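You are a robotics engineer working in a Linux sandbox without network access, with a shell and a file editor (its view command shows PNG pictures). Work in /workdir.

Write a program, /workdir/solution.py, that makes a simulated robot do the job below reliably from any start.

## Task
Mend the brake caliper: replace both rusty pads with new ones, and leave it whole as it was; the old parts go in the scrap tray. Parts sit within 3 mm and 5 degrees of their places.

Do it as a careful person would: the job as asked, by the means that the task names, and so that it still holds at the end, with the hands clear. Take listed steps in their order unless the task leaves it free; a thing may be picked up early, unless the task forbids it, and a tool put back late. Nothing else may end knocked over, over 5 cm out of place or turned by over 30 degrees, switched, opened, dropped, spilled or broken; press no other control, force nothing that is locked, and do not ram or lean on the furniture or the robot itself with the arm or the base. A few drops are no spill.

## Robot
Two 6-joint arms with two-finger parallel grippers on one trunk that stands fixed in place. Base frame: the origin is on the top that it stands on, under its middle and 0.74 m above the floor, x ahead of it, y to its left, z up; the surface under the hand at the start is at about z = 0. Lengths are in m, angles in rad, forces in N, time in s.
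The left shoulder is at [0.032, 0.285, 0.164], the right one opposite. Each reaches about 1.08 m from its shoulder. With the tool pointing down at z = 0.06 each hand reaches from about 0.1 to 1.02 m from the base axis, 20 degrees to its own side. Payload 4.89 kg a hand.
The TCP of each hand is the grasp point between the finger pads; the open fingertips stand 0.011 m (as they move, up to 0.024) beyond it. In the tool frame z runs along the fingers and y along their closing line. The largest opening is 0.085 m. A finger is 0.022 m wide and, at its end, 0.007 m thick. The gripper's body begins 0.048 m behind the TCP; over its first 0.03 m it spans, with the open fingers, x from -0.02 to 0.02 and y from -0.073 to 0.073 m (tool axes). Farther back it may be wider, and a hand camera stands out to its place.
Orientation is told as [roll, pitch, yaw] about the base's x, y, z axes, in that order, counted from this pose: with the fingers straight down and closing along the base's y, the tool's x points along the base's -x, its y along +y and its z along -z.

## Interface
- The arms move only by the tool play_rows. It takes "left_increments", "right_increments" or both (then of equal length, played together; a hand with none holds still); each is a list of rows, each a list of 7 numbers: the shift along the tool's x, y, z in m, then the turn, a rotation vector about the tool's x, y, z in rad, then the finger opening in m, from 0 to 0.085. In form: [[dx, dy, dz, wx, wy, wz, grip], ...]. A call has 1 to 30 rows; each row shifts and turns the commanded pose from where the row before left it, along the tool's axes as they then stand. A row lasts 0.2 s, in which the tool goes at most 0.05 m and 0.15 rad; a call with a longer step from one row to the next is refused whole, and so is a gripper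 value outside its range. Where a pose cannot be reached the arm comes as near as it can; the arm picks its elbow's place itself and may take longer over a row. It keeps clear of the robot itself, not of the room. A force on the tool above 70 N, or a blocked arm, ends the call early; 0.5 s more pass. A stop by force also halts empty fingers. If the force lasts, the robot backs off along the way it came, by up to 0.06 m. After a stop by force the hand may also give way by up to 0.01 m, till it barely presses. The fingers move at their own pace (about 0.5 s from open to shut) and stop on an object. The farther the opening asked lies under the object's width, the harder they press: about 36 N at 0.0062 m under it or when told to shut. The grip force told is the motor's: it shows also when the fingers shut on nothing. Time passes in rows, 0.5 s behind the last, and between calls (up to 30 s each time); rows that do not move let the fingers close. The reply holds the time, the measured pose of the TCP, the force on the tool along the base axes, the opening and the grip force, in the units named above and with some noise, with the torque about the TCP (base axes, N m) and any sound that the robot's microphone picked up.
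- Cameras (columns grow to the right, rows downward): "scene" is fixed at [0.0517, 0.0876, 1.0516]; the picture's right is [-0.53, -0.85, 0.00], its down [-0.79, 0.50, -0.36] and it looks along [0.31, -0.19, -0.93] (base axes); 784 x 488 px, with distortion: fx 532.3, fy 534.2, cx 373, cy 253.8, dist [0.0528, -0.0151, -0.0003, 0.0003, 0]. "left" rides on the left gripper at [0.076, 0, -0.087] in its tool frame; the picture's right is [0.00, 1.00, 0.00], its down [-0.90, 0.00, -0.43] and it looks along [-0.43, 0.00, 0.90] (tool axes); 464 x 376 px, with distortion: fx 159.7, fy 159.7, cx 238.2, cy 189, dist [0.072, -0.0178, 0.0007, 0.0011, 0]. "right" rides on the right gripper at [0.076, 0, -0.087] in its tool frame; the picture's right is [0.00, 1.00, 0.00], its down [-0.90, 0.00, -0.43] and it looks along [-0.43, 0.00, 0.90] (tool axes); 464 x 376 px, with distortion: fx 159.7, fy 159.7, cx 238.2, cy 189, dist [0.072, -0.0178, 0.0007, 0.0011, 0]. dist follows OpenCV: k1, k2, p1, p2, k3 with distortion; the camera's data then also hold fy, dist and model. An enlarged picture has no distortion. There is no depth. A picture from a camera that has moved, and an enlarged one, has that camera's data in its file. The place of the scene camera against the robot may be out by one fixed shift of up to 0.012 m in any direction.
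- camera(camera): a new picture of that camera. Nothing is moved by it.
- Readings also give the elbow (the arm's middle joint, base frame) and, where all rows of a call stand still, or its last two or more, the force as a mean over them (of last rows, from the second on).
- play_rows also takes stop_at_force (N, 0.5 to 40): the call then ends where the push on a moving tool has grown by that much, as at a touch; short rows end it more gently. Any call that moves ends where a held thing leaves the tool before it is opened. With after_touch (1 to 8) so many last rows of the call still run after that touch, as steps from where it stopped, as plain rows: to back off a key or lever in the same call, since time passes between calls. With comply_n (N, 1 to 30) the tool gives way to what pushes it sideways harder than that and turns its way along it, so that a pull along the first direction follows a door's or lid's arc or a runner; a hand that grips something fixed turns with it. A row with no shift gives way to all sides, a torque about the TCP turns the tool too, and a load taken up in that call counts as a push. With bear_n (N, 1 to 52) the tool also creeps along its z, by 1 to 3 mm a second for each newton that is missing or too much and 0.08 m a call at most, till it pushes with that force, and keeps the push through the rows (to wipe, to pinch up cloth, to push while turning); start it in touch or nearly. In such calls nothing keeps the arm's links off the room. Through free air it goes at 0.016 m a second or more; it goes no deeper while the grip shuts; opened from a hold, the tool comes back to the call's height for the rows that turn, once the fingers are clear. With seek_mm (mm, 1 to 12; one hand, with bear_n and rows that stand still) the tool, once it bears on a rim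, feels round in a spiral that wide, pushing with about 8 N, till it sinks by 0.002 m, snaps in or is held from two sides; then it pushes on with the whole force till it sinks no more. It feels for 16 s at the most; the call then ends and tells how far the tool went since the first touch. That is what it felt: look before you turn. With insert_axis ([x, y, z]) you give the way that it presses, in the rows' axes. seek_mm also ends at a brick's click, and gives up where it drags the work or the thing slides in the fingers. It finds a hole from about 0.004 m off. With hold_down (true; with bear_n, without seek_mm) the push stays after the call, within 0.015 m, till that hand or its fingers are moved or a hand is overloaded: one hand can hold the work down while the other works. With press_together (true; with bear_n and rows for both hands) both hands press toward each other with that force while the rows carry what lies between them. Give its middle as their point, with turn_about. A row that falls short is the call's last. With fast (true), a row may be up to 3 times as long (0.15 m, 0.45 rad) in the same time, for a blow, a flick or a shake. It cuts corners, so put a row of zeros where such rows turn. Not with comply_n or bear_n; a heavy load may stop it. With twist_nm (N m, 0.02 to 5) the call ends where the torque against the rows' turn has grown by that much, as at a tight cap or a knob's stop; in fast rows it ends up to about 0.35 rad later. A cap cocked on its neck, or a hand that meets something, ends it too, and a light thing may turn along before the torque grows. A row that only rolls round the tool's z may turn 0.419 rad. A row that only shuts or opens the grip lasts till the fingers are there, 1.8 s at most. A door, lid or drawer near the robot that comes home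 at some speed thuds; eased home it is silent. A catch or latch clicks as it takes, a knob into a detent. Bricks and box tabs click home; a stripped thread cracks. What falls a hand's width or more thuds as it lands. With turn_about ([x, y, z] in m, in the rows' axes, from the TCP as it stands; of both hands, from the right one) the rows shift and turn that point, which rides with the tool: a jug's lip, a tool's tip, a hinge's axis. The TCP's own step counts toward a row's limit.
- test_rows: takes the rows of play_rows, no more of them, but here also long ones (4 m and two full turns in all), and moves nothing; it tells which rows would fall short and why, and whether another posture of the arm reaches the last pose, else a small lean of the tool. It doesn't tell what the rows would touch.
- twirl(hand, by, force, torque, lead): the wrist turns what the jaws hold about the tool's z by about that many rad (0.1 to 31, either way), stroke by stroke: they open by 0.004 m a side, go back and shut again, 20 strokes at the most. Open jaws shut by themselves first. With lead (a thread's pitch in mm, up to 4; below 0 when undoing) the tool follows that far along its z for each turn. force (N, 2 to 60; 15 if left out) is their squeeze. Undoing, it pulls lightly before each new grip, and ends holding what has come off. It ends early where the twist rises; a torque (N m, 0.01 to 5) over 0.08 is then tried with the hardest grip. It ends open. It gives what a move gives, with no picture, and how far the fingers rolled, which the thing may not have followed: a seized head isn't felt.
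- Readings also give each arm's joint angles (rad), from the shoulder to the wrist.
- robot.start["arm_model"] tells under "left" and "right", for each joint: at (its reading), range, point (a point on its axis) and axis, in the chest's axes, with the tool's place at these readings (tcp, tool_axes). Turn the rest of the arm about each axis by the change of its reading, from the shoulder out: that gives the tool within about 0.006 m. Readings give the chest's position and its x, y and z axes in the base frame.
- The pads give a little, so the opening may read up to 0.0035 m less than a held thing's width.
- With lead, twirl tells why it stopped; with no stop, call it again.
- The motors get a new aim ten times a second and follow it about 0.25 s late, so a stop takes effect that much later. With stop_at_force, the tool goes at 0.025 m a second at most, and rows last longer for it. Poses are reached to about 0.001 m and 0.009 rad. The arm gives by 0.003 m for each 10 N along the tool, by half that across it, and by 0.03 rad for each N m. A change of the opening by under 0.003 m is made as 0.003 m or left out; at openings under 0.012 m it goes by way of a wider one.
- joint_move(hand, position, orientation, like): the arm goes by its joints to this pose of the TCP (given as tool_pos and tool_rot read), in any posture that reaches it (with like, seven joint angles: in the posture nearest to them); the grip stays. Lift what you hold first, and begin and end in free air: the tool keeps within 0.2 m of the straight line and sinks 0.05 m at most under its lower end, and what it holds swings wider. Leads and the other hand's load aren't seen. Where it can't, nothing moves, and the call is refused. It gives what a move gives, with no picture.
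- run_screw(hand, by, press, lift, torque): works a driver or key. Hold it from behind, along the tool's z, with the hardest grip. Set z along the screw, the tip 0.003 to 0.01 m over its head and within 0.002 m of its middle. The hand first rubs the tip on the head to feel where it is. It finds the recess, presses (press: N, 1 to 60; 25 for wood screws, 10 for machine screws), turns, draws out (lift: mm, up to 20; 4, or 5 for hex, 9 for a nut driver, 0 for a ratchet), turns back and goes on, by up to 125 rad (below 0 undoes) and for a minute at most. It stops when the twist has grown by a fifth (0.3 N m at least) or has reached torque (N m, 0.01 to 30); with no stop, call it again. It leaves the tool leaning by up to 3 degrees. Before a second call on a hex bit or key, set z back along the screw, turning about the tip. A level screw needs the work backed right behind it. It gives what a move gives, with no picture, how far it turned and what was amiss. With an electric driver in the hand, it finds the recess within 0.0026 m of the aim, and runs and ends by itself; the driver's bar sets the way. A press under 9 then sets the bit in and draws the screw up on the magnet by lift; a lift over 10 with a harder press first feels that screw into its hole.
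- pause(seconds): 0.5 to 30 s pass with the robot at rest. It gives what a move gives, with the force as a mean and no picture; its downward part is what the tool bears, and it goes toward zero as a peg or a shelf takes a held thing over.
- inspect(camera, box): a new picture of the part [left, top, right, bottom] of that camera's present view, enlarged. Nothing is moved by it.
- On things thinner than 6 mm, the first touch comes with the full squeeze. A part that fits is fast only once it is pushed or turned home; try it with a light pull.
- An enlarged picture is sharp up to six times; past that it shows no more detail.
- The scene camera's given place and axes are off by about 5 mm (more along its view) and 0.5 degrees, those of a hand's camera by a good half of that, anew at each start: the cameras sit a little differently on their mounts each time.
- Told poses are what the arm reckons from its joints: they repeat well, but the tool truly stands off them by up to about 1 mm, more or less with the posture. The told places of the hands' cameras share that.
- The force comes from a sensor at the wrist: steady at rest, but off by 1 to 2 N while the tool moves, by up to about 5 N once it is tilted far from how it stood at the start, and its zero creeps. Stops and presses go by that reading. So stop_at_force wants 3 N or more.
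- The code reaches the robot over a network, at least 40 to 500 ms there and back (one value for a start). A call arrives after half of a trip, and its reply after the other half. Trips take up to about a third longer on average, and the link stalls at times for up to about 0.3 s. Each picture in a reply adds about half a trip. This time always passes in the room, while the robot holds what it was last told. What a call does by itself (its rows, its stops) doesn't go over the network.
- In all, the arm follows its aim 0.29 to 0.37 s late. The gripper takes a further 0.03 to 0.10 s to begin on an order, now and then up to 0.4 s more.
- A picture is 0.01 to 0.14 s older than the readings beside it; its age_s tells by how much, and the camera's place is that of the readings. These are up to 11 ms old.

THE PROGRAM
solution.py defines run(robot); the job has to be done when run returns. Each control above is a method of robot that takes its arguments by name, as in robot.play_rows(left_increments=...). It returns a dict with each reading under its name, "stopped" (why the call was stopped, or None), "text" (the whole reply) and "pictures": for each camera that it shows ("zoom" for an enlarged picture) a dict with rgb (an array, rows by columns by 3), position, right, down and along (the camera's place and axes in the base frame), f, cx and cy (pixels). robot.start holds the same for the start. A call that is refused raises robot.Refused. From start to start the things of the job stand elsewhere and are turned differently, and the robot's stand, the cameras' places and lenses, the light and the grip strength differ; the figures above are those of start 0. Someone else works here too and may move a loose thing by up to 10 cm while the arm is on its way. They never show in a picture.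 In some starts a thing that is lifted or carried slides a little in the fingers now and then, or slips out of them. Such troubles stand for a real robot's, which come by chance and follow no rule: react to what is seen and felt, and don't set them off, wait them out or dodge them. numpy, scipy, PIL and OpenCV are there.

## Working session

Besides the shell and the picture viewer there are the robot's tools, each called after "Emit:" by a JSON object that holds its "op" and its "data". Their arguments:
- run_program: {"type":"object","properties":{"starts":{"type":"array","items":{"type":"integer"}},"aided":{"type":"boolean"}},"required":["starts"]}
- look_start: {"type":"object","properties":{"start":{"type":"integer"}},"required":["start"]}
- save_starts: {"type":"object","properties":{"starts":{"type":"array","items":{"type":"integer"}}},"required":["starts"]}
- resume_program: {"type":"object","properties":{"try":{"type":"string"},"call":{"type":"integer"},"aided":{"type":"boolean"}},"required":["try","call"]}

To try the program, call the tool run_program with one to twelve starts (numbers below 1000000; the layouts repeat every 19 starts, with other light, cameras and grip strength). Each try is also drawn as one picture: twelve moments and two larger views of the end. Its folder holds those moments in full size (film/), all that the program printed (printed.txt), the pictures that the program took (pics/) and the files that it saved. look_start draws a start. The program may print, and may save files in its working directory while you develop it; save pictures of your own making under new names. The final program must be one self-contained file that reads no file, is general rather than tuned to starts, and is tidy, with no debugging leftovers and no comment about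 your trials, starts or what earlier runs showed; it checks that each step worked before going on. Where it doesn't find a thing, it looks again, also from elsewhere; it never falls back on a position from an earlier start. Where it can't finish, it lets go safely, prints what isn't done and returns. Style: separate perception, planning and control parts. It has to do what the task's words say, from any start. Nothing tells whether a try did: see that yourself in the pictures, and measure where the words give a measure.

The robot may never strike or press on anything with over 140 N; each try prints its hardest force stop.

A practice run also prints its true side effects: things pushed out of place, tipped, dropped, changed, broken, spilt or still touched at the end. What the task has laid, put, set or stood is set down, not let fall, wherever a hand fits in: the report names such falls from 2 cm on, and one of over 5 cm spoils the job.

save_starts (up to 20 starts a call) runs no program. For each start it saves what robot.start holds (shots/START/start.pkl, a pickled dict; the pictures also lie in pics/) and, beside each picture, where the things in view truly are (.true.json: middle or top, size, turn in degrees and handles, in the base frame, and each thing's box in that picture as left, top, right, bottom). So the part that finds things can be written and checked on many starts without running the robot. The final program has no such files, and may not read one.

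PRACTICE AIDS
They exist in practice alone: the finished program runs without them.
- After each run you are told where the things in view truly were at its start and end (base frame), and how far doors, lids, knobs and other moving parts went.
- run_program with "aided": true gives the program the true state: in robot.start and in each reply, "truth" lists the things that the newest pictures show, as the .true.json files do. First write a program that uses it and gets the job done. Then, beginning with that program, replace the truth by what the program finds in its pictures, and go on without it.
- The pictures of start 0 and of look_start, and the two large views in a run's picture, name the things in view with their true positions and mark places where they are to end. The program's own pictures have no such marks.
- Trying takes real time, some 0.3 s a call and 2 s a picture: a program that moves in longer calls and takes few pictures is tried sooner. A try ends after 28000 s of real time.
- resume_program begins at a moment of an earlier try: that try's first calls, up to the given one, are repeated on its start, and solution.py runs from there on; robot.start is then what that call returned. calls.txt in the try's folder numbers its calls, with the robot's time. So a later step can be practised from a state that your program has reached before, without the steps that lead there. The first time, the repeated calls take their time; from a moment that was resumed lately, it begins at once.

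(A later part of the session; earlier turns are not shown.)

```bash
cd /workdir && cat src/30_planning.py src/32_grasps.py src/34_ways.py
```

```text
# ==========================================================================================
# Planning: what is known, what to do next, where to grip, where to put, and which way to go
# ==========================================================================================

DOWN = np.diag([-1.0, 1.0, -1.0])   # the tool's axes at roll, pitch and yaw zero
WIDEST = 0.085
HOVER = 0.045                       # a hand stops this far short of a grasp for its last look
EASY_YAW = 55                       # turned so far inward, a wrist is amid its range
INBOARD = 0.29                      # farther to the side, a shoulder sweeps over the bench
ABOVE_ALL = 0.15                    # nothing on the bench is higher, wherever it has been moved
MEETING = np.array([0.3, 0, 0.26])  # where one hand takes a part over from the other

# How far from its seat a part may be seen and still be taken to sit in it.
SEAT_PLAY = {PIN: np.array([1.6, 2.5, 2.5]) * MM, PLATE: np.array([2.5, 2.2, 1.4]) * MM,
             NEW_PAD: np.array([2.8, 2.8, 2.2]) * MM, RUSTY_PAD: np.array([5, 5, 5]) * MM}


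class Bench:
    """What is known about the things.  The place of a missing one is only where to look first."""

    def __init__(self):
        self.caliper = Thing(CALIPER, pose((0.32, 0, 0)))
        self.stand = Thing(STAND, pose((0.32, -0.25, 0)))
        self.tray = Thing(TRAY, pose((0.32, 0.25, 0)))
        self.plate = Thing(PLATE, PLATE_SEATS[0], self.caliper)
        self.pins = [Thing(PIN, seat, self.caliper) for seat in PIN_SEATS]
        self.rusty_pads = [Thing(RUSTY_PAD, seat, self.caliper) for seat in PAD_SEATS]
        self.new_pads = [Thing(NEW_PAD, slot, self.stand) for slot in STAND_SLOTS]
        self.supports = [self.caliper, self.stand, self.tray]
        self.parts = [self.plate, *self.pins, *self.rusty_pads, *self.new_pads]
        self.missing = list(self.supports)

    def known(self, *left_out):
        """The things with a known place, but for those named and what they hold."""
        gone = [*left_out, *self.missing]
        return [thing for thing in self.supports + self.parts
                if thing not in gone and thing.support not in gone]

    def held_by(self, support):
        return [part for part in self.parts if part.support is support and part not in self.missing]

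    def in_hand(self, thing):
        return thing.support is not None and thing.support not in self.supports

    def far_end(self):
        return max(thing.centre[0] for thing in self.supports + self.parts if not self.in_hand(thing))

    def obstacles(self, *left_out):
        backdrop = Thing(BACKDROP, pose(self.far_end() * X))
        return [*self.known(*left_out), Thing(TRUNK, pose()), backdrop]

    def record(self, thing, place):
        """Note that the thing rests at that place, and on what."""
        thing.place, thing.support = place, None
        if thing in self.missing:
            self.missing.remove(thing)
        for support in self.supports:
            if thing in self.parts and support not in self.missing and rests_on(thing, support):
                thing.place, thing.support = inverse(support.pose) @ place, support
                return

    def lose(self, thing):
        thing.place, thing.support = thing.pose, None
        if thing not in self.missing:
            self.missing.append(thing)

    def doubt(self):
        """Something is where nothing should be, so all the large things are looked for anew."""
        for support in self.supports:
            self.lose(support)

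    def seat_of(self, part):
        """The seat of the caliper in which the part sits properly, or None."""
        for seat in SEATS[part.shape] if part.support is self.caliper else ():
            middle = pose(part.shape.middle)
            off = inverse(seat @ middle) @ part.place @ middle
            if np.all(np.abs(off[:3, 3]) < SEAT_PLAY[part.shape]) and apart(off, pose())[1] < 4:
                return seat
        return None

    def boss_of(self, pin):
        """The seat whose front boss holds the pin, or None."""
        for seat in PIN_SEATS:
            hole = inverse(pin.pose) @ self.caliper.pose @ seat
            mouth = apply(hole, 8 * MM * X)
            if (np.linalg.norm(mouth[1:]) < 3 * MM and 0 < mouth[0] < 92 * MM
                    and angle(hole[:3, 0], X) < 15):
                return seat
        return None

    def free_seats(self, part):
        """The seats for the part that no other part is in."""
        taken = [self.boss_of(other) if other.shape is PIN else self.seat_of(other)
                 for other in self.parts if other is not part]
        return [seat for seat in SEATS[part.shape] if not any(seat is used for used in taken)]

    def drawn(self, pin):
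        """How far the pin stands out from its seat; inf if it is in none."""
        seat = self.boss_of(pin)
        return np.inf if seat is None else -(inverse(self.caliper.pose @ seat) @ pin.pose)[0, 3]

    def is_done(self, part):
        """Whether the part is known to be where it has to end."""
        if part in self.rusty_pads:
            return part.support is self.tray and part.foot < 0.02 and inset(part, self.tray) > 0
        return self.seat_of(part) is not None

    def undone(self):
        return [part for part in self.parts if not self.is_done(part)]


def rests_on(thing, support):
    overhang = 0.03 if thing.foot > 0.06 else 0.0
    centre = apply(inverse(support.pose), thing.centre)
    return np.all(np.abs(centre[:2]) < support.shape.points[:, :2].max(0) + overhang)


def inset(thing, support):
    """How far, seen from above, the thing keeps within the support's outline."""
    points = apply(inverse(support.pose) @ thing.pose, thing.shape.points)
    return np.min(support.shape.points[:, :2].max(0) - np.abs(points[:, :2]))


def next_step(bench):
    """What to do next, and to which thing; None when the job is done."""
    for thing in bench.supports + bench.parts:
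        if thing in bench.missing:
            return 'find', thing
    undone = bench.undone()
    undone.sort(key=lambda part: part.shape is not NEW_PAD or part.support is not bench.caliper)
    undone.sort(key=lambda part: not bench.in_hand(part))
    pads = [part for part in undone if part.shape in (RUSTY_PAD, NEW_PAD)]
    must_open = any(pad.shape is NEW_PAD or pad.support is bench.caliper for pad in pads)
    if must_open or bench.plate in undone:
        for pin in bench.pins:
            if bench.drawn(pin) < PIN_CLEAR:
                return 'draw', pin
    if must_open and bench.plate.support is not None:
        return 'lay aside', bench.plate
    if pads:
        return ('seat' if pads[0].shape is NEW_PAD else 'scrap'), pads[0]
    if undone:
        return ('seat' if undone[0] is bench.plate else 'push home'), undone[0]
    return None


# The tool's pose in the part's frame, the width held, the opening to come with, and a penalty.
Grasp = collections.namedtuple('Grasp', 'pose width opening cost')
# A pose to bring a part to, the pose in which it comes to rest there, a penalty, and how far
# the tool may lean.
Goal = collections.namedtuple('Goal', 'pose rest cost most_lean')


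def pinch(site, closing, width, along, depth, cost=0.0):
    """The grasp whose fingers point along as given and end depth beyond the site (all in mm)."""
    tips = (np.asarray(site) + depth * along) * MM
    return Grasp(pose(tips - along * fingertip(width * MM),
                      np.c_[np.cross(closing, along), closing, along]),
                 width * MM, min((width + 14) * MM, WIDEST), cost)


PIN_GRASP = pinch((-4.5, 0, 0), -Y, 12, -Z, 4.5)


def sites(shape):
    """Where a part can be pinched: a spot, the closing line, the width, depths and a penalty."""
    if shape is PIN:
        return [((-4.5, 0, 0), Y, 12, (4.5, 2), 0), ((45, 0, 0), Y, 6, (4.5, 1.5), 4),
                ((75, 0, 0), Y, 6, (4.5, 1.5), 4)]
    if shape is PLATE:
        return [((0, 0, 14.5), Y, 20, (10, 5, 0), 0), ((0, 0, 14.5), X, 20, (10, 5), 3)] + [
            ((0, y, 1), closing, width, (12, 3, -7), 3)
            for y in (-42, 42) for closing, width in ((X, 39), (Z, 2))]
    thickness = np.ptp(shape.points[:, 0]) / MM
    return [((0, 0, 78), X, 5, (12, 2), 0), ((thickness / 2 - 2.5, 0, 27), X, thickness, (-12,), 3),
            ((0, 0, 30), Y, 76, (12, 5, 1.5), 3), ((0, 0, 70), Y, 70, (12, 5, 1.5), 6),
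            ((0, 26, 39), Z, 78, (12, 5, 1.5), 6), ((0, -26, 39), Z, 78, (12, 5, 1.5), 6)]


def bites(grasp, shape):
    """Whether both fingers bear well on the part, and the hand meets it nowhere else."""
    face = lattice(np.arange(-10.5, 11), np.arange(-30.5, 0)).reshape(-1, 2) * MM
    face[:, 1] += fingertip(grasp.width)
    faces = [np.insert(face, 1, side * (grasp.width / 2 - 0.8 * MM), axis=1) for side in (-1, 1)]
    areas = [np.sum(Thing(shape, inverse(grasp.pose)).distance(face) < 0) for face in faces]
    return min(areas) > 15 and hand(grasp.width, grasp.pose).distance(shape.skin).min() > -0.6 * MM


@functools.lru_cache(maxsize=None)
def grasps_of(shape):
    """The sound pinches from all round each site, best first."""
    grasps = []
    for site, closing, width, depths, cost in sites(shape):
        for degrees, depth, flip in itertools.product(range(0, 360, 30), depths, (1, -1)):
            along = turn(closing, degrees) @ np.roll(closing, 1)
            grasp = pinch(site, flip * closing, width, along, depth,
                          cost + (depths[0] - depth) / 4 + (degrees % 90 > 0))
            if bites(grasp, shape):
                grasps.append(grasp)
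    return sorted(grasps, key=lambda grasp: grasp.cost)


def lean_and_twist(tool, sign):
    """The tool's lean from straight down (a rotation vector), and how far it is twisted from the
    middle of the wrist's range.  sign is 1 for the left arm and -1 for the right."""
    axis, degrees = unit(np.cross(-Z, tool[:3, 2])), angle(-Z, tool[:3, 2])
    upright = turn(Z, EASY_YAW * sign) @ turn(axis, -degrees)
    return np.r_[axis * degrees, heading(upright @ -tool[:3, 0])]


def eased_yaw(tool, sign):
    """The yaw nearest to the tool's that the wrist can take anywhere over the bench."""
    return np.clip(lean_and_twist(tool, sign)[3], -100, 60) - EASY_YAW * sign


def strain(tool, sign):
    """A penalty for a tool that leans, most of all toward its own shoulder, or is twisted."""
    *lean, twist = lean_and_twist(tool, sign)
    lean = np.linalg.norm(lean)
    cramp = max(0.3 - np.linalg.norm(apply(tool, -0.24 * Z)[:2] - (0.06, 0.42 * sign)), 0)
    return lean * (0.033 + cramp) + (lean / 45) ** 4 + (twist / 90) ** 2


def hand_fits(grasp, place, obstacles):
    """Whether the hand has room to come to the grasp, and to shut, with the part at that place."""
    stages = ((grasp.opening, 0), (grasp.width, 0), (grasp.opening, HOVER / 2),
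              (grasp.opening, HOVER))
    return all(gap(apply(place @ grasp.pose @ pose(-back * Z), hand(opening).shape.skin),
                   obstacles) > -0.7 * MM for opening, back in stages)


def takings(part, grasps, obstacles, sign):
    """The grasps with which a hand can take the part where it is, best first."""
    grasps = [grasp._replace(cost=grasp.cost + strain(part.pose @ grasp.pose, sign))
              for grasp in grasps]
    return [grasp for grasp in sorted(grasps, key=lambda grasp: grasp.cost)
            if grasp.cost < 18 and hand_fits(grasp, part.pose, obstacles)]


def release(tool, width):
    """The opening to let go with.  A part that leans on the lower finger is let down on it."""
    return WIDEST if abs(tool[2, 1]) > 0.55 else min(width + 0.012, WIDEST)


def leavings(grasps, goals, obstacles, sign):
    """The pairs of a grasp and a goal at which a hand can leave the part, best first."""
    pairs = [(grasp.cost + goal.cost + strain(goal.pose @ grasp.pose, sign), grasp, goal)
             for grasp in grasps for goal in goals
             if -goal.pose[2, :3] @ grasp.pose[:3, 2] > np.cos(np.radians(goal.most_lean))]
    for _, grasp, goal in sorted(pairs, key=lambda pair: pair[0]):
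        parting = grasp._replace(opening=release(goal.pose @ grasp.pose, grasp.width))
        if hand_fits(parting, goal.pose, obstacles):
            yield grasp, goal


def agree(a, b):
    """Whether two hands can hold a part with these grasps at once."""
    return 55 < angle(a.pose[:3, 2], b.pose[:3, 2]) < 125 and hand(a.opening, a.pose).distance(
        apply(b.pose, hand(b.opening).shape.skin)).min() > 4 * MM


def relays(shape, firsts, lasts):
    """Pairs of one of the first grasps and a grasp for the other hand to take the part over
    with: one of the last grasps, or else one from which a further handing over leads to those."""
    for first, last in itertools.product(firsts, lasts):
        if agree(first, last):
            yield first, last
    middles = [grasp for grasp in grasps_of(shape) if any(agree(grasp, last) for last in lasts)]
    for first, middle in itertools.product(firsts, middles):
        if agree(first, middle):
            yield first, middle


def meeting_place(shape, left, right):
    """The part's pose at which both grasps hold it with each hand leaning in from its side."""
    a, b = left.pose[:3, 2], right.pose[:3, 2]
    up, across = -unit(a + b), unit(b - a)
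    return pose(MEETING, np.array([np.cross(across, up), across, up])) @ pose(-shape.middle)


def way_in(shape):
    """The places, in the frame of a part's seat, that lead up to the seat.  A pad passes the
    bosses on their inner side before it goes down its slot."""
    ways = {PLATE: [(0, 0, 50), (0, 0, 34), (0, 0, 14)],
            NEW_PAD: [(3, 0, 105), (3, 0, 68), (-0.3, 0, 65), (-0.3, 0, 42)],
            PIN: [(-97, 0, 0)]}
    return [pose(np.array(spot) * MM) for spot in ways[shape]]


def seat_goals(bench, part):
    """The free seats; a pin is only brought up to its seat, and the plate is best not turned."""
    short = way_in(PIN)[0] if part.shape is PIN else pose()
    return [Goal(bench.caliper.pose @ seat @ short, bench.caliper.pose @ seat,
                 2 * index * (part.shape is PLATE), 20)
            for index, seat in enumerate(bench.free_seats(part))]


def layings(shape, spot, cost):
    """The ways to lay a part down with its middle at a spot.  A pad comes to lie flat; held by
    its faces, it is stood on its foot and tipped half the way."""
    turns = [(np.eye(3), np.eye(3))]
    if shape in (RUSTY_PAD, NEW_PAD):
        turns = [(turn(Y, side * lean), turn(Y, side * 90)) for lean in (42, 90) for side in (1, -1)]
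    for yaw, (held, lying) in itertools.product(range(0, 360, 90), turns):
        foot = spot @ pose(rotation=turn(Z, yaw)) @ pose(-lying @ shape.middle)
        yield Goal(*(grounded(shape, foot @ pose(rotation=each), spot[2, 3])
                     for each in (held, lying)), cost, 70)


def tray_goals(bench, pad):
    """Ways to lay a pad in the tray, clear of its walls and beside rather than on the other."""
    goals, others = [], [other for other in bench.held_by(bench.tray) if other is not pad]
    for x, y in itertools.product((-0.031, 0, 0.031), (-0.044, 0.044)):
        spot = bench.tray.pose @ pose((x, y, TRAY_FLOOR))
        room = min([0.1] + [np.linalg.norm(spot[:3, 3] - other.centre) for other in others])
        goals += layings(pad.shape, spot, (0.1 - room) * 100)
    return [goal for goal in goals if inset(pad.at(goal.rest), bench.tray) > 0.011]


def bench_goals(bench, part):
    """Ways to lay a part on a free piece of the bench near the caliper."""
    caliper, obstacles = bench.caliper.pose, bench.obstacles(part)
    spots = lattice(np.arange(0.12, caliper[0, 3] + 0.04, 0.02), np.arange(-INBOARD, 0.2, 0.02))
    spots = np.c_[spots.reshape(-1, 2), np.zeros(spots[..., 0].size)]
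    room = np.min([thing.distance(spots + height * Z) for thing in obstacles
                   for height in (0.005, 0.119)], axis=0)
    costs = 10 * np.linalg.norm(spots - caliper[:3, 3], axis=1) + 80 * np.maximum(0.09 - room, 0)
    goals = [goal for index in costs.argsort()[:6]
             for goal in layings(part.shape, pose(spots[index], caliper[:3, :3]), costs[index])]
    return [goal for goal in goals if all(
        thing.distance(apply(goal.rest, part.shape.skin)).min() > 0.008 for thing in obstacles)]


def between(a, b, share, sign):
    """The tool pose that share of the way from a to b, going the way round that the wrist can."""
    blend = (1 - share) * lean_and_twist(a, sign) + share * lean_and_twist(b, sign)
    return pose((1 - share) * a[:3, 3] + share * b[:3, 3],
                turn(blend[:3], 1) @ turn(Z, blend[3] - EASY_YAW * sign) @ DOWN)


def viewpoint(target, distance, yaw, tilt=0):
    """The tool pose whose camera sees the target from that far, in line with the fingers."""
    rotation = turn(Z, yaw) @ turn(Y, -tilt) @ DOWN
    return pose(target - rotation @ (CAMERA[:3, 3] + distance * Z), rotation)


def inboard(tool):
    """The nearest pose that doesn't swing the arm's shoulder out over the bench."""
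    return shifted(tool, (np.clip(tool[1, 3], -INBOARD, INBOARD) - tool[1, 3]) * Y)


def sidestep(tool):
    """A pose beside the tool's, for a second view of what it looks at."""
    side = unit(tool[:3, 1] * (1, 1, 0))
    inward = np.sign(side @ ((0.3, 0, 0) - tool[:3, 3])) or 1
    return shifted(tool, 0.07 * inward * side)


def stations(hint):
    """Spots of the bench to look down on, one after the other, for a thing that is missing."""
    first = np.r_[np.clip(hint[:2], (0.2, -0.45), (0.5, 0.45)), 0]
    grid = [np.array([x, y, 0]) for x in (0.22, 0.42) for y in np.arange(-0.44, 0.45, 0.22)]
    return [first] + sorted(grid, key=lambda spot: np.linalg.norm(spot - first))


def route(skin, start, goal, obstacles, sign):
    """The corners of the lowest way on which the skin (points in the tool's frame) keeps clear."""
    distance, degrees = apart(start, goal)
    shares = np.linspace(0, 1, int(distance / 0.02 + degrees / 12) + 2)
    for height in np.arange(min(start[2, 3], goal[2, 3]), 0.6, 0.02):
        rise, fall = (shifted(end, max(height - end[2, 3], 0) * Z) for end in (start, goal))
        if all(gap(apply(between(rise, fall, share, sign), skin), obstacles) > 0.015
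               for share in shares):
            return [rise, fall, goal]
    return None
```

```bash
cd /workdir && cat src/40_control.py src/45_crew.py src/50_lookout.py
```

```text
# ==========================================================================================
# Control: moving one arm, and both without getting in each other's way
# ==========================================================================================

EMPTY = 0.9 * MM   # fingers that shut this far hold nothing


class Setback(Exception):
    """A step went wrong in a way that another look and another try may put right."""


class Arm:
    """One arm with its gripper and camera.  aim is the pose that was last commanded."""

    def __init__(self, robot, side, readings):
        self.robot, self.side, self.readings = robot, side, readings
        self.sign = 1 if side == 'left' else -1
        self.lens = Lens()
        self.role = 'work'
        self.gripping = False
        self.opening = min(self.width, WIDEST)
        self.aim = self.pose

    @property
    def pose(self):
        rotation = Rotation.from_euler('xyz', self.readings[f'{self.side}_tool_rot'])
        return pose(self.readings[f'{self.side}_tool_pos'], rotation.as_matrix() @ DOWN)

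    @property
    def force(self):
        return np.array(self.readings[f'{self.side}_contact_force'])

    @property
    def width(self):
        return self.readings[f'{self.side}_gripper_width']

    @property
    def hand(self):
        return hand(self.width, self.pose)

    def increments(self, poses):
        steps = [inverse(a) @ b for a, b in zip([self.aim, *poses], poses)]
        rows = [np.r_[step[:3, 3], rotvec(step[:3, :3]), self.opening].tolist() for step in steps]
        return {f'{self.side}_increments': rows}

    def call(self, control, **arguments):
        try:
            return getattr(self.robot, control)(**arguments)
        except self.robot.Refused as refusal:
            raise Setback(f'the robot refused: {refusal}') from refusal

    def play(self, poses, **options):
        """Run through the poses, a row for each.  Returns False if a touch ended the move."""
        for first in range(0, len(poses), 30):
            part = poses[first:first + 30]
            reply = self.call('play_rows', **self.increments(part), **options)
            self.readings.update(reply)
            self.aim = self.pose if reply['stopped'] else part[-1]
            if reply['stopped'] and 'as much as was asked' not in reply['stopped']:
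                raise Setback(f'the {self.side} arm {reply["stopped"]}')
            if self.gripping and self.width < EMPTY:
                raise Setback(f'the {self.side} hand has lost what it held')
            if reply['stopped']:
                return False
        return True

    def reaches(self, goals):
        """Whether the arm could go through these poses from where it is."""
        poses = [between(a, b, share, self.sign)
                 for a, b in zip([self.aim, *goals], goals) for share in (0.5, 1)]
        return 'short' not in self.call('test_rows', **self.increments(poses))['text']

    def fly(self, corners):
        """Go through free air from corner to corner, easing in and out."""
        poses = []
        for a, b in zip([self.aim, *corners], corners):
            distance, degrees = apart(a, b)
            count = int(np.ceil(max(distance / 0.022, degrees / 5, np.sqrt(distance / 0.006))))
            shares = (1 - np.cos(np.linspace(0, np.pi, count + 1)[1:])) / 2
            poses += [between(a, b, share, self.sign) for share in shares]
        self.play(poses + corners[-1:])
        distance, degrees = apart(self.pose, corners[-1])
        self.aim = self.pose
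        if distance > 0.012 or degrees > 4:
            raise Setback(f'the {self.side} arm did not get where it was sent')

    def slide(self, goal, pace=4 * MM, touch=None):
        """Go slowly along a line, pace a row.  Returns False at a touch of that force."""
        distance, degrees = apart(self.aim, goal)
        count = int(np.ceil(max(distance / pace, degrees / 2, 1)))
        poses = [between(self.aim, goal, (k + 1) / count, self.sign) for k in range(count)]
        return self.play(poses + [goal], **({'stop_at_force': touch} if touch else {}))

    def settle(self, goal):
        """Bring the tool exactly to a goal close by, in free air."""
        for _ in range(3):
            distance, degrees = apart(self.pose, goal)
            self.aim = self.pose
            if distance < 0.45 * MM and degrees < 0.3:
                return
            self.slide(goal)

    def set_opening(self, opening):
        self.opening, self.gripping = opening, False
        self.play([self.aim] * 3)
        self.gripping = opening == 0 and self.width > EMPTY

    def ease(self, force=(0, 0, 0)):
        """Give way, while in contact, till the tool feels that force and no other."""
        for _ in range(4):
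            excess = self.force - force
            if np.linalg.norm(excess) < 2.5:
                return
            self.slide(shifted(self.aim, excess * 0.18 * MM), 2 * MM)

    def hold_down(self, force):
        """Press straight down on what the fingertips touch, and keep the push."""
        self.ease(force * Z)
        self.play([self.aim] * 4, bear_n=force, hold_down=True,
                  insert_axis=(-self.aim[2, :3]).tolist())

    def photograph(self, points):
        """An enlarged picture that takes in the points."""
        whole = self.robot.start['pictures'][self.side]
        size = np.array(whole['rgb'].shape[1::-1])
        local = apply(inverse(self.pose @ CAMERA), points)
        flat = local[:, :2] / np.maximum(local[:, 2:], 0.02)
        bend = 1 + whole['dist'][0] * np.minimum(np.sum(flat ** 2, axis=1, keepdims=True), 1)
        pixels = np.clip(flat * bend * whole['f'] + [whole['cx'], whole['cy']], 0, size)
        half = size / 2 * np.clip(1.2 * max(np.ptp(pixels, axis=0) / size), 1 / 6, 1)
        middle = np.clip((pixels.min(0) + pixels.max(0)) / 2, half, size - half)
        window = np.r_[middle - half, middle + half].round().astype(int).tolist()
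        return self.call('inspect', camera=self.side, box=window)['pictures']['zoom']


class Crew:
    """Both arms.  One works while the other rests, watches, holds the caliper or offers a part."""

    def __init__(self, robot, bench):
        readings = dict(robot.start)
        self.left, self.right = Arm(robot, 'left', readings), Arm(robot, 'right', readings)
        self.arms = (self.left, self.right)
        self.bench = bench

    def other(self, arm):
        return self.right if arm is self.left else self.left

    def load(self, arm):
        return next(iter(self.bench.held_by(arm)), None)

    def make_way(self, arm, goal):
        """Send the other arm to rest, unless it has a part to play and isn't in the way."""
        other = self.other(arm)
        trespass = other.sign * (goal[1, 3] - self.bench.caliper.pose[1, 3]) > 0.11
        if other.role == 'work' or (trespass and other.role != 'offer'):
            self.rest(other)

    def travel(self, arm, goal, opening=None, role='work'):
        """Bring the arm, with what it holds, clear of everything to the goal."""
        if role in ('work', 'hold'):
            self.make_way(arm, goal)
        if arm.role == 'hold':
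            arm.slide(shifted(arm.aim, 0.045 * Z))
            arm.aim = arm.pose
        arm.role, load = 'work', self.load(arm)
        if opening is not None and load is None:
            arm.opening = opening
        skin = hand(max(arm.width, arm.opening)).shape.skin
        if load is not None:
            held = apply(load.place, load.shape.skin)
            skin = np.vstack([skin, held, held + 0.012 * Z])
        distance, degrees = apart(arm.aim, goal)
        descent = max(ABOVE_ALL - apply(goal, skin)[:, 2].min(), 0) * (distance > 0.1)
        if distance > 3 * MM or degrees > 1:
            obstacles = self.bench.obstacles(arm) + [self.other(arm).hand]
            corners = route(skin, arm.aim, shifted(goal, descent * Z), obstacles, arm.sign)
            if corners is None:
                raise Setback(f'there is no clear way for the {arm.side} arm')
            arm.fly(corners)
        if descent and not arm.slide(goal, 5 * MM, touch=7):
            arm.slide(shifted(goal, descent * Z))
            self.bench.doubt()
            raise Setback(f'the {arm.side} hand met something on its way down')
        arm.role = role

    def rest(self, arm):
        """Take the arm up and out of the way, to its own side."""
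        if arm.role != 'rest':
            yaw = eased_yaw(arm.aim, arm.sign)
            goal = pose((0.5, INBOARD * arm.sign, 0.36), turn(Z, yaw) @ DOWN)
            self.travel(arm, goal, role='rest')

    def post_watch(self, arm):
        """Have the arm's camera look at the top of the caliper from the side."""
        caliper = self.bench.caliper.pose
        goal = viewpoint(apply(caliper, 0.15 * Z), 0.27,
                         heading(caliper[:3, 0]) - 115 * arm.sign, 60)
        if arm.role != 'watch' or apart(arm.pose, goal)[0] > 0.015:
            self.travel(arm, goal, 0.0, 'watch')

    def hold_caliper(self):
        """Have the left hand press the caliper onto the bench."""
        arm, caliper = self.left, self.bench.caliper.pose
        if arm.role == 'hold' and arm.force[2] > 30:
            return
        rotation = caliper[:3, :3] @ turn(Z, -90) @ turn(Y, -45) @ DOWN
        goal = pose(apply(caliper, (0.04, 0.06, 0.12)), rotation) @ pose(-fingertip(0) * Z)
        self.travel(arm, shifted(goal, 0.04 * Z), 0.0, 'hold')
        if not arm.slide(shifted(goal, 4 * MM * Z), touch=5):
            raise Setback('the left hand met something above the caliper')
        if arm.slide(shifted(goal, -8 * MM * Z), MM, touch=4):
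            raise Setback('the left hand did not meet the caliper')
        arm.hold_down(45)
        if arm.force[2] < 30:
            raise Setback('the left hand has no hold on the caliper')


# ==========================================================================================
# The job: looking for the things, and the steps of the repair
# ==========================================================================================

OVERVIEW_HEIGHT = 0.45


def ball(centre, radius):
    return centre + radius * np.vstack([np.eye(3), -np.eye(3)])


def pin_place(head, axis):
    """The place of a pin with its head there, pointing along the axis, and with its y level."""
    side = unit(np.cross(Z, axis))
    return pose(head, np.c_[unit(axis), side, np.cross(unit(axis), side)])


def strayings(part):
    """The part at places where it may have got unnoticed: a pin slips and droops, others sink."""
    if part.shape is not PIN:
        return [part.at(shifted(part.pose, slip * MM * Z)) for slip in range(-24, 25, 3)]
    tip = pose(0.09 * X)
    return [part.at(part.pose @ tip @ pose(slip * MM * X, turn(Y, droop)) @ inverse(tip))
            for slip in range(-20, 21, 4) for droop in range(-12, 4, 3)]


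def landings(part, bench):
    """The part at places where it may have come down without tumbling."""
    places = [shifted(part.pose, -fall * Z) for fall in np.arange(0, part.foot + 0.005, 0.005)]
    outward = -X if part.shape is PIN else Z
    places += [bench.caliper.pose @ seat @ pose(out * MM * outward)
               for seat in SEATS[part.shape] for out in range(0, 90, 5)]
    return [part.at(place) for place in places + [bench.stand.pose @ slot for slot in STAND_SLOTS]]


def attitudes(shape):
    """Rotations that cover the ways in which a part may lie."""
    if shape is PIN:
        return [turn(Z, yaw) @ turn(Y, tip) for yaw in range(0, 360, 5)
                for tip in (-60, -30, -10, 2, 15, 35, 60)]
    tips = (0, 115, 180) if shape is PLATE else (-90, 0, 90)
    at_rest = [turn(Z, yaw) @ turn(Y, tip) for yaw in range(0, 360, 10) for tip in tips]
    return at_rest + list(Rotation.random(400, random_state=0).as_matrix())


class Lookout:
    """Keeps what is known about the bench up to date, with the cameras on the hands."""

    def __init__(self, bench, crew):
        self.bench, self.crew = bench, crew

    def view(self, arm, points):
        screens = [each.hand for each in self.crew.arms] + [Thing(TRUNK, pose())]
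        strays = [part.shape.paint for part in self.bench.parts if part in self.bench.missing]
        return View(arm.photograph(points), arm.lens, screens, strays)

    def view_from(self, arm, tool, points):
        self.crew.travel(arm, tool)
        return self.view(arm, points)

    def whole(self, thing):
        return together(thing, self.bench.held_by(thing))

    def calibrate(self, arm):
        """Learn how the arm's camera sits on its mount, from views all round the caliper."""
        caliper, sign = self.bench.caliper, arm.sign
        self.inspect(caliper, arm)
        top = apply(caliper.pose, 0.1 * Z)
        tools = [shifted(viewpoint(top, 0.22, 0), 0.08 * side * Y) for side in (-sign, sign)]
        tools += [viewpoint(top, 0.3, -70 * sign, 30), viewpoint(top, 0.2, -160 * sign)]
        views = [self.view_from(arm, tool, ball(top, 0.08)) for tool in tools]
        others = self.bench.known(caliper)
        found = fit_with_mount(self.whole(caliper), views, others)
        if min(edge_share(found, [view], others) for view in views) < 0.45:
            arm.lens.mount = np.zeros(6)
            raise Setback('the views of the caliper do not agree')
        self.bench.record(caliper, found.pose)

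    # ----- things whose place is roughly known -----

    def inspect(self, thing, arm):
        """Go and check the thing from above."""
        yaw = eased_yaw(arm.aim, arm.sign)
        self.check(thing, arm, inboard(viewpoint(thing.centre, 0.2 + thing.shape.radius, yaw)))

    def check(self, thing, arm, tool, landmark=None):
        """Look from the tool pose, and correct the places of the thing and of what it rests on,
        or of a landmark.  A part is seen a second time: by the other hand if that is at the
        caliper, else from a step aside."""
        bench, helper = self.bench, self.crew.other(arm)
        if not bench.in_hand(thing):
            landmark = thing if thing in bench.supports else thing.support
        helped = landmark is bench.caliper and (
            helper.role == 'watch' or (helper.role == 'hold' and thing.support is arm))
        tools = [tool] if helped or thing is landmark else [sidestep(tool), tool]
        if tool is arm.aim:
            tools.reverse()
        points = np.vstack([apply(guess.pose, guess.shape.points) for guess in strayings(thing)])
        if landmark is not None:
            body = landmark.shape.points
            points = np.vstack([points, apply(landmark.pose, body[body[:, 2] > 0.02])])
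        views = [self.view_from(arm, each, points) for each in tools]
        if landmark is not None:
            self.follow_support(landmark, views)
        if thing is landmark:
            return
        if helped:
            views.append(self.view(helper, points))
            align(views[-1], self.whole(landmark), bench.known(landmark))
        self.follow_part(thing, views)

    def follow_support(self, support, views):
        whole = self.whole(support)
        evidence = Evidence(whole.shape, views, self.bench.known(support), support.centre, 0)
        self.note(support, evidence.best([whole, evidence.centred(whole, LEVEL)], LEVEL))

    def follow_part(self, part, views):
        """A part moves only flat between the fingers.  A slight change in its tilt is put down to
        the pictures, but for a pin."""
        evidence = Evidence(part.shape, views, self.bench.known(part), part.centre, 0.02)
        spread, axes, steady = FREE, np.eye(3), UNTILTED
        if self.bench.in_hand(part):
            spread, axes, steady = PINCHED, part.support.pose[:3, :3], np.minimum(PINCHED, UNTILTED)
        found = evidence.best(strayings(part), spread, axes)
        if found and part.shape is not PIN and angle(found.pose[2, :3], part.pose[2, :3]) < 2.5:
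            untilted = part.at(shifted(part.pose, found.centre - part.centre))
            found = evidence.best([untilted], steady, axes) or found
        if self.bench.in_hand(part):
            found = found or self.pinpoint(part, views, part.centre)
        self.note(part, found)

    def note(self, thing, found):
        """Move the thing to where it was found; if it wasn't, it is missing."""
        bench = self.bench
        if found is None:
            if not bench.in_hand(thing):
                bench.lose(thing)
            raise Setback(f'the {thing.shape.name} is not where it was expected')
        place = found.pose
        if thing.shape is PIN:
            place = pin_place(place[:3, 3], place[:3, 0])
        if bench.in_hand(thing):
            thing.place = inverse(thing.support.pose) @ place
            return
        bench.record(thing, place)
        if thing.shape is PIN and bench.boss_of(thing) is not None:
            tip = apply(bench.boss_of(thing), (0.093 - bench.drawn(thing)) * X)
            thing.place = pin_place(thing.place[:3, 3], tip - thing.place[:3, 3])

    # ----- things that are missing -----

    def find(self, thing):
        """Search the bench for a thing, beginning where it was last known to be."""
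        recognise = self.recognise_part if thing in self.bench.parts else self.recognise_support
        for station in stations(thing.centre):
            arm = self.crew.left if station[1] > 0.12 else self.crew.right
            self.crew.rest(self.crew.other(arm))
            tool = inboard(viewpoint(station, OVERVIEW_HEIGHT, 0))
            found = recognise(thing, arm, self.view_from(arm, tool, ball(station, 0.17)))
            if found is not None:
                self.note(thing, found)
                return
        raise Setback(f'the {thing.shape.name} is nowhere to be seen')

    def recognise_support(self, support, arm, overview):
        whole, others = self.whole(support), self.bench.known(support)
        if support.shape is TRAY:
            rims = rectangles(overview, (0.168, 0.208), 0.028, others, 3)
            guesses = [whole.at(grounded(TRAY, rim, 0)) for rim in rims]
            return Evidence(TRAY, [overview], others, None, 0).best(guesses, LEVEL)
        for spot in unexplained_spots(support.shape, overview, others)[:4]:
            spot = overview.on_level(overview.project(spot), 1.5 * support.shape.middle[2])
            view = self.view(arm, ball(spot, support.shape.radius + 0.02))
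            evidence = Evidence(whole.shape, [view], others, spot, 0.02)
            guesses = [evidence.centred(whole.at(pose(spot * (1, 1, 0), turn(Z, yaw))), LEVEL)
                       for yaw in range(-90, 90, 5)]
            found = evidence.best(guesses, LEVEL)
            if found is not None:
                return found
        return None

    def recognise_part(self, part, arm, overview):
        spots = [spot for spot in unexplained_spots(part.shape, overview, self.bench.known(part))
                 if 0.03 < spot[0] < self.bench.far_end() + 0.15]
        for spot in sorted(spots, key=lambda spot: np.linalg.norm((spot - part.centre)[:2]))[:3]:
            above = viewpoint(np.maximum(spot, (0.2, -1, 0)), OVERVIEW_HEIGHT - 0.06 - spot[2], 0)
            views = [self.view_from(arm, inboard(shifted(above, offset)),
                                    ball(spot, part.shape.radius + 0.03))
                     for offset in (0.15 * Y, 0.1 * X, -0.15 * Y)]
            found = self.pinpoint(part, views, spot)
            if found is not None:
                return found
        return None

    def pinpoint(self, part, views, spot):
        """The part as the views show it near the spot, lying in any way; or None."""
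        shape = part.shape
        evidence = Evidence(shape, views, self.bench.known(part), spot, 0.04)
        guesses = [part.at(pose(spot - rotation @ shape.middle, rotation))
                   for rotation in attitudes(shape)]
        return evidence.best(evidence.sifted(guesses) + landings(part, self.bench), FREE)
```

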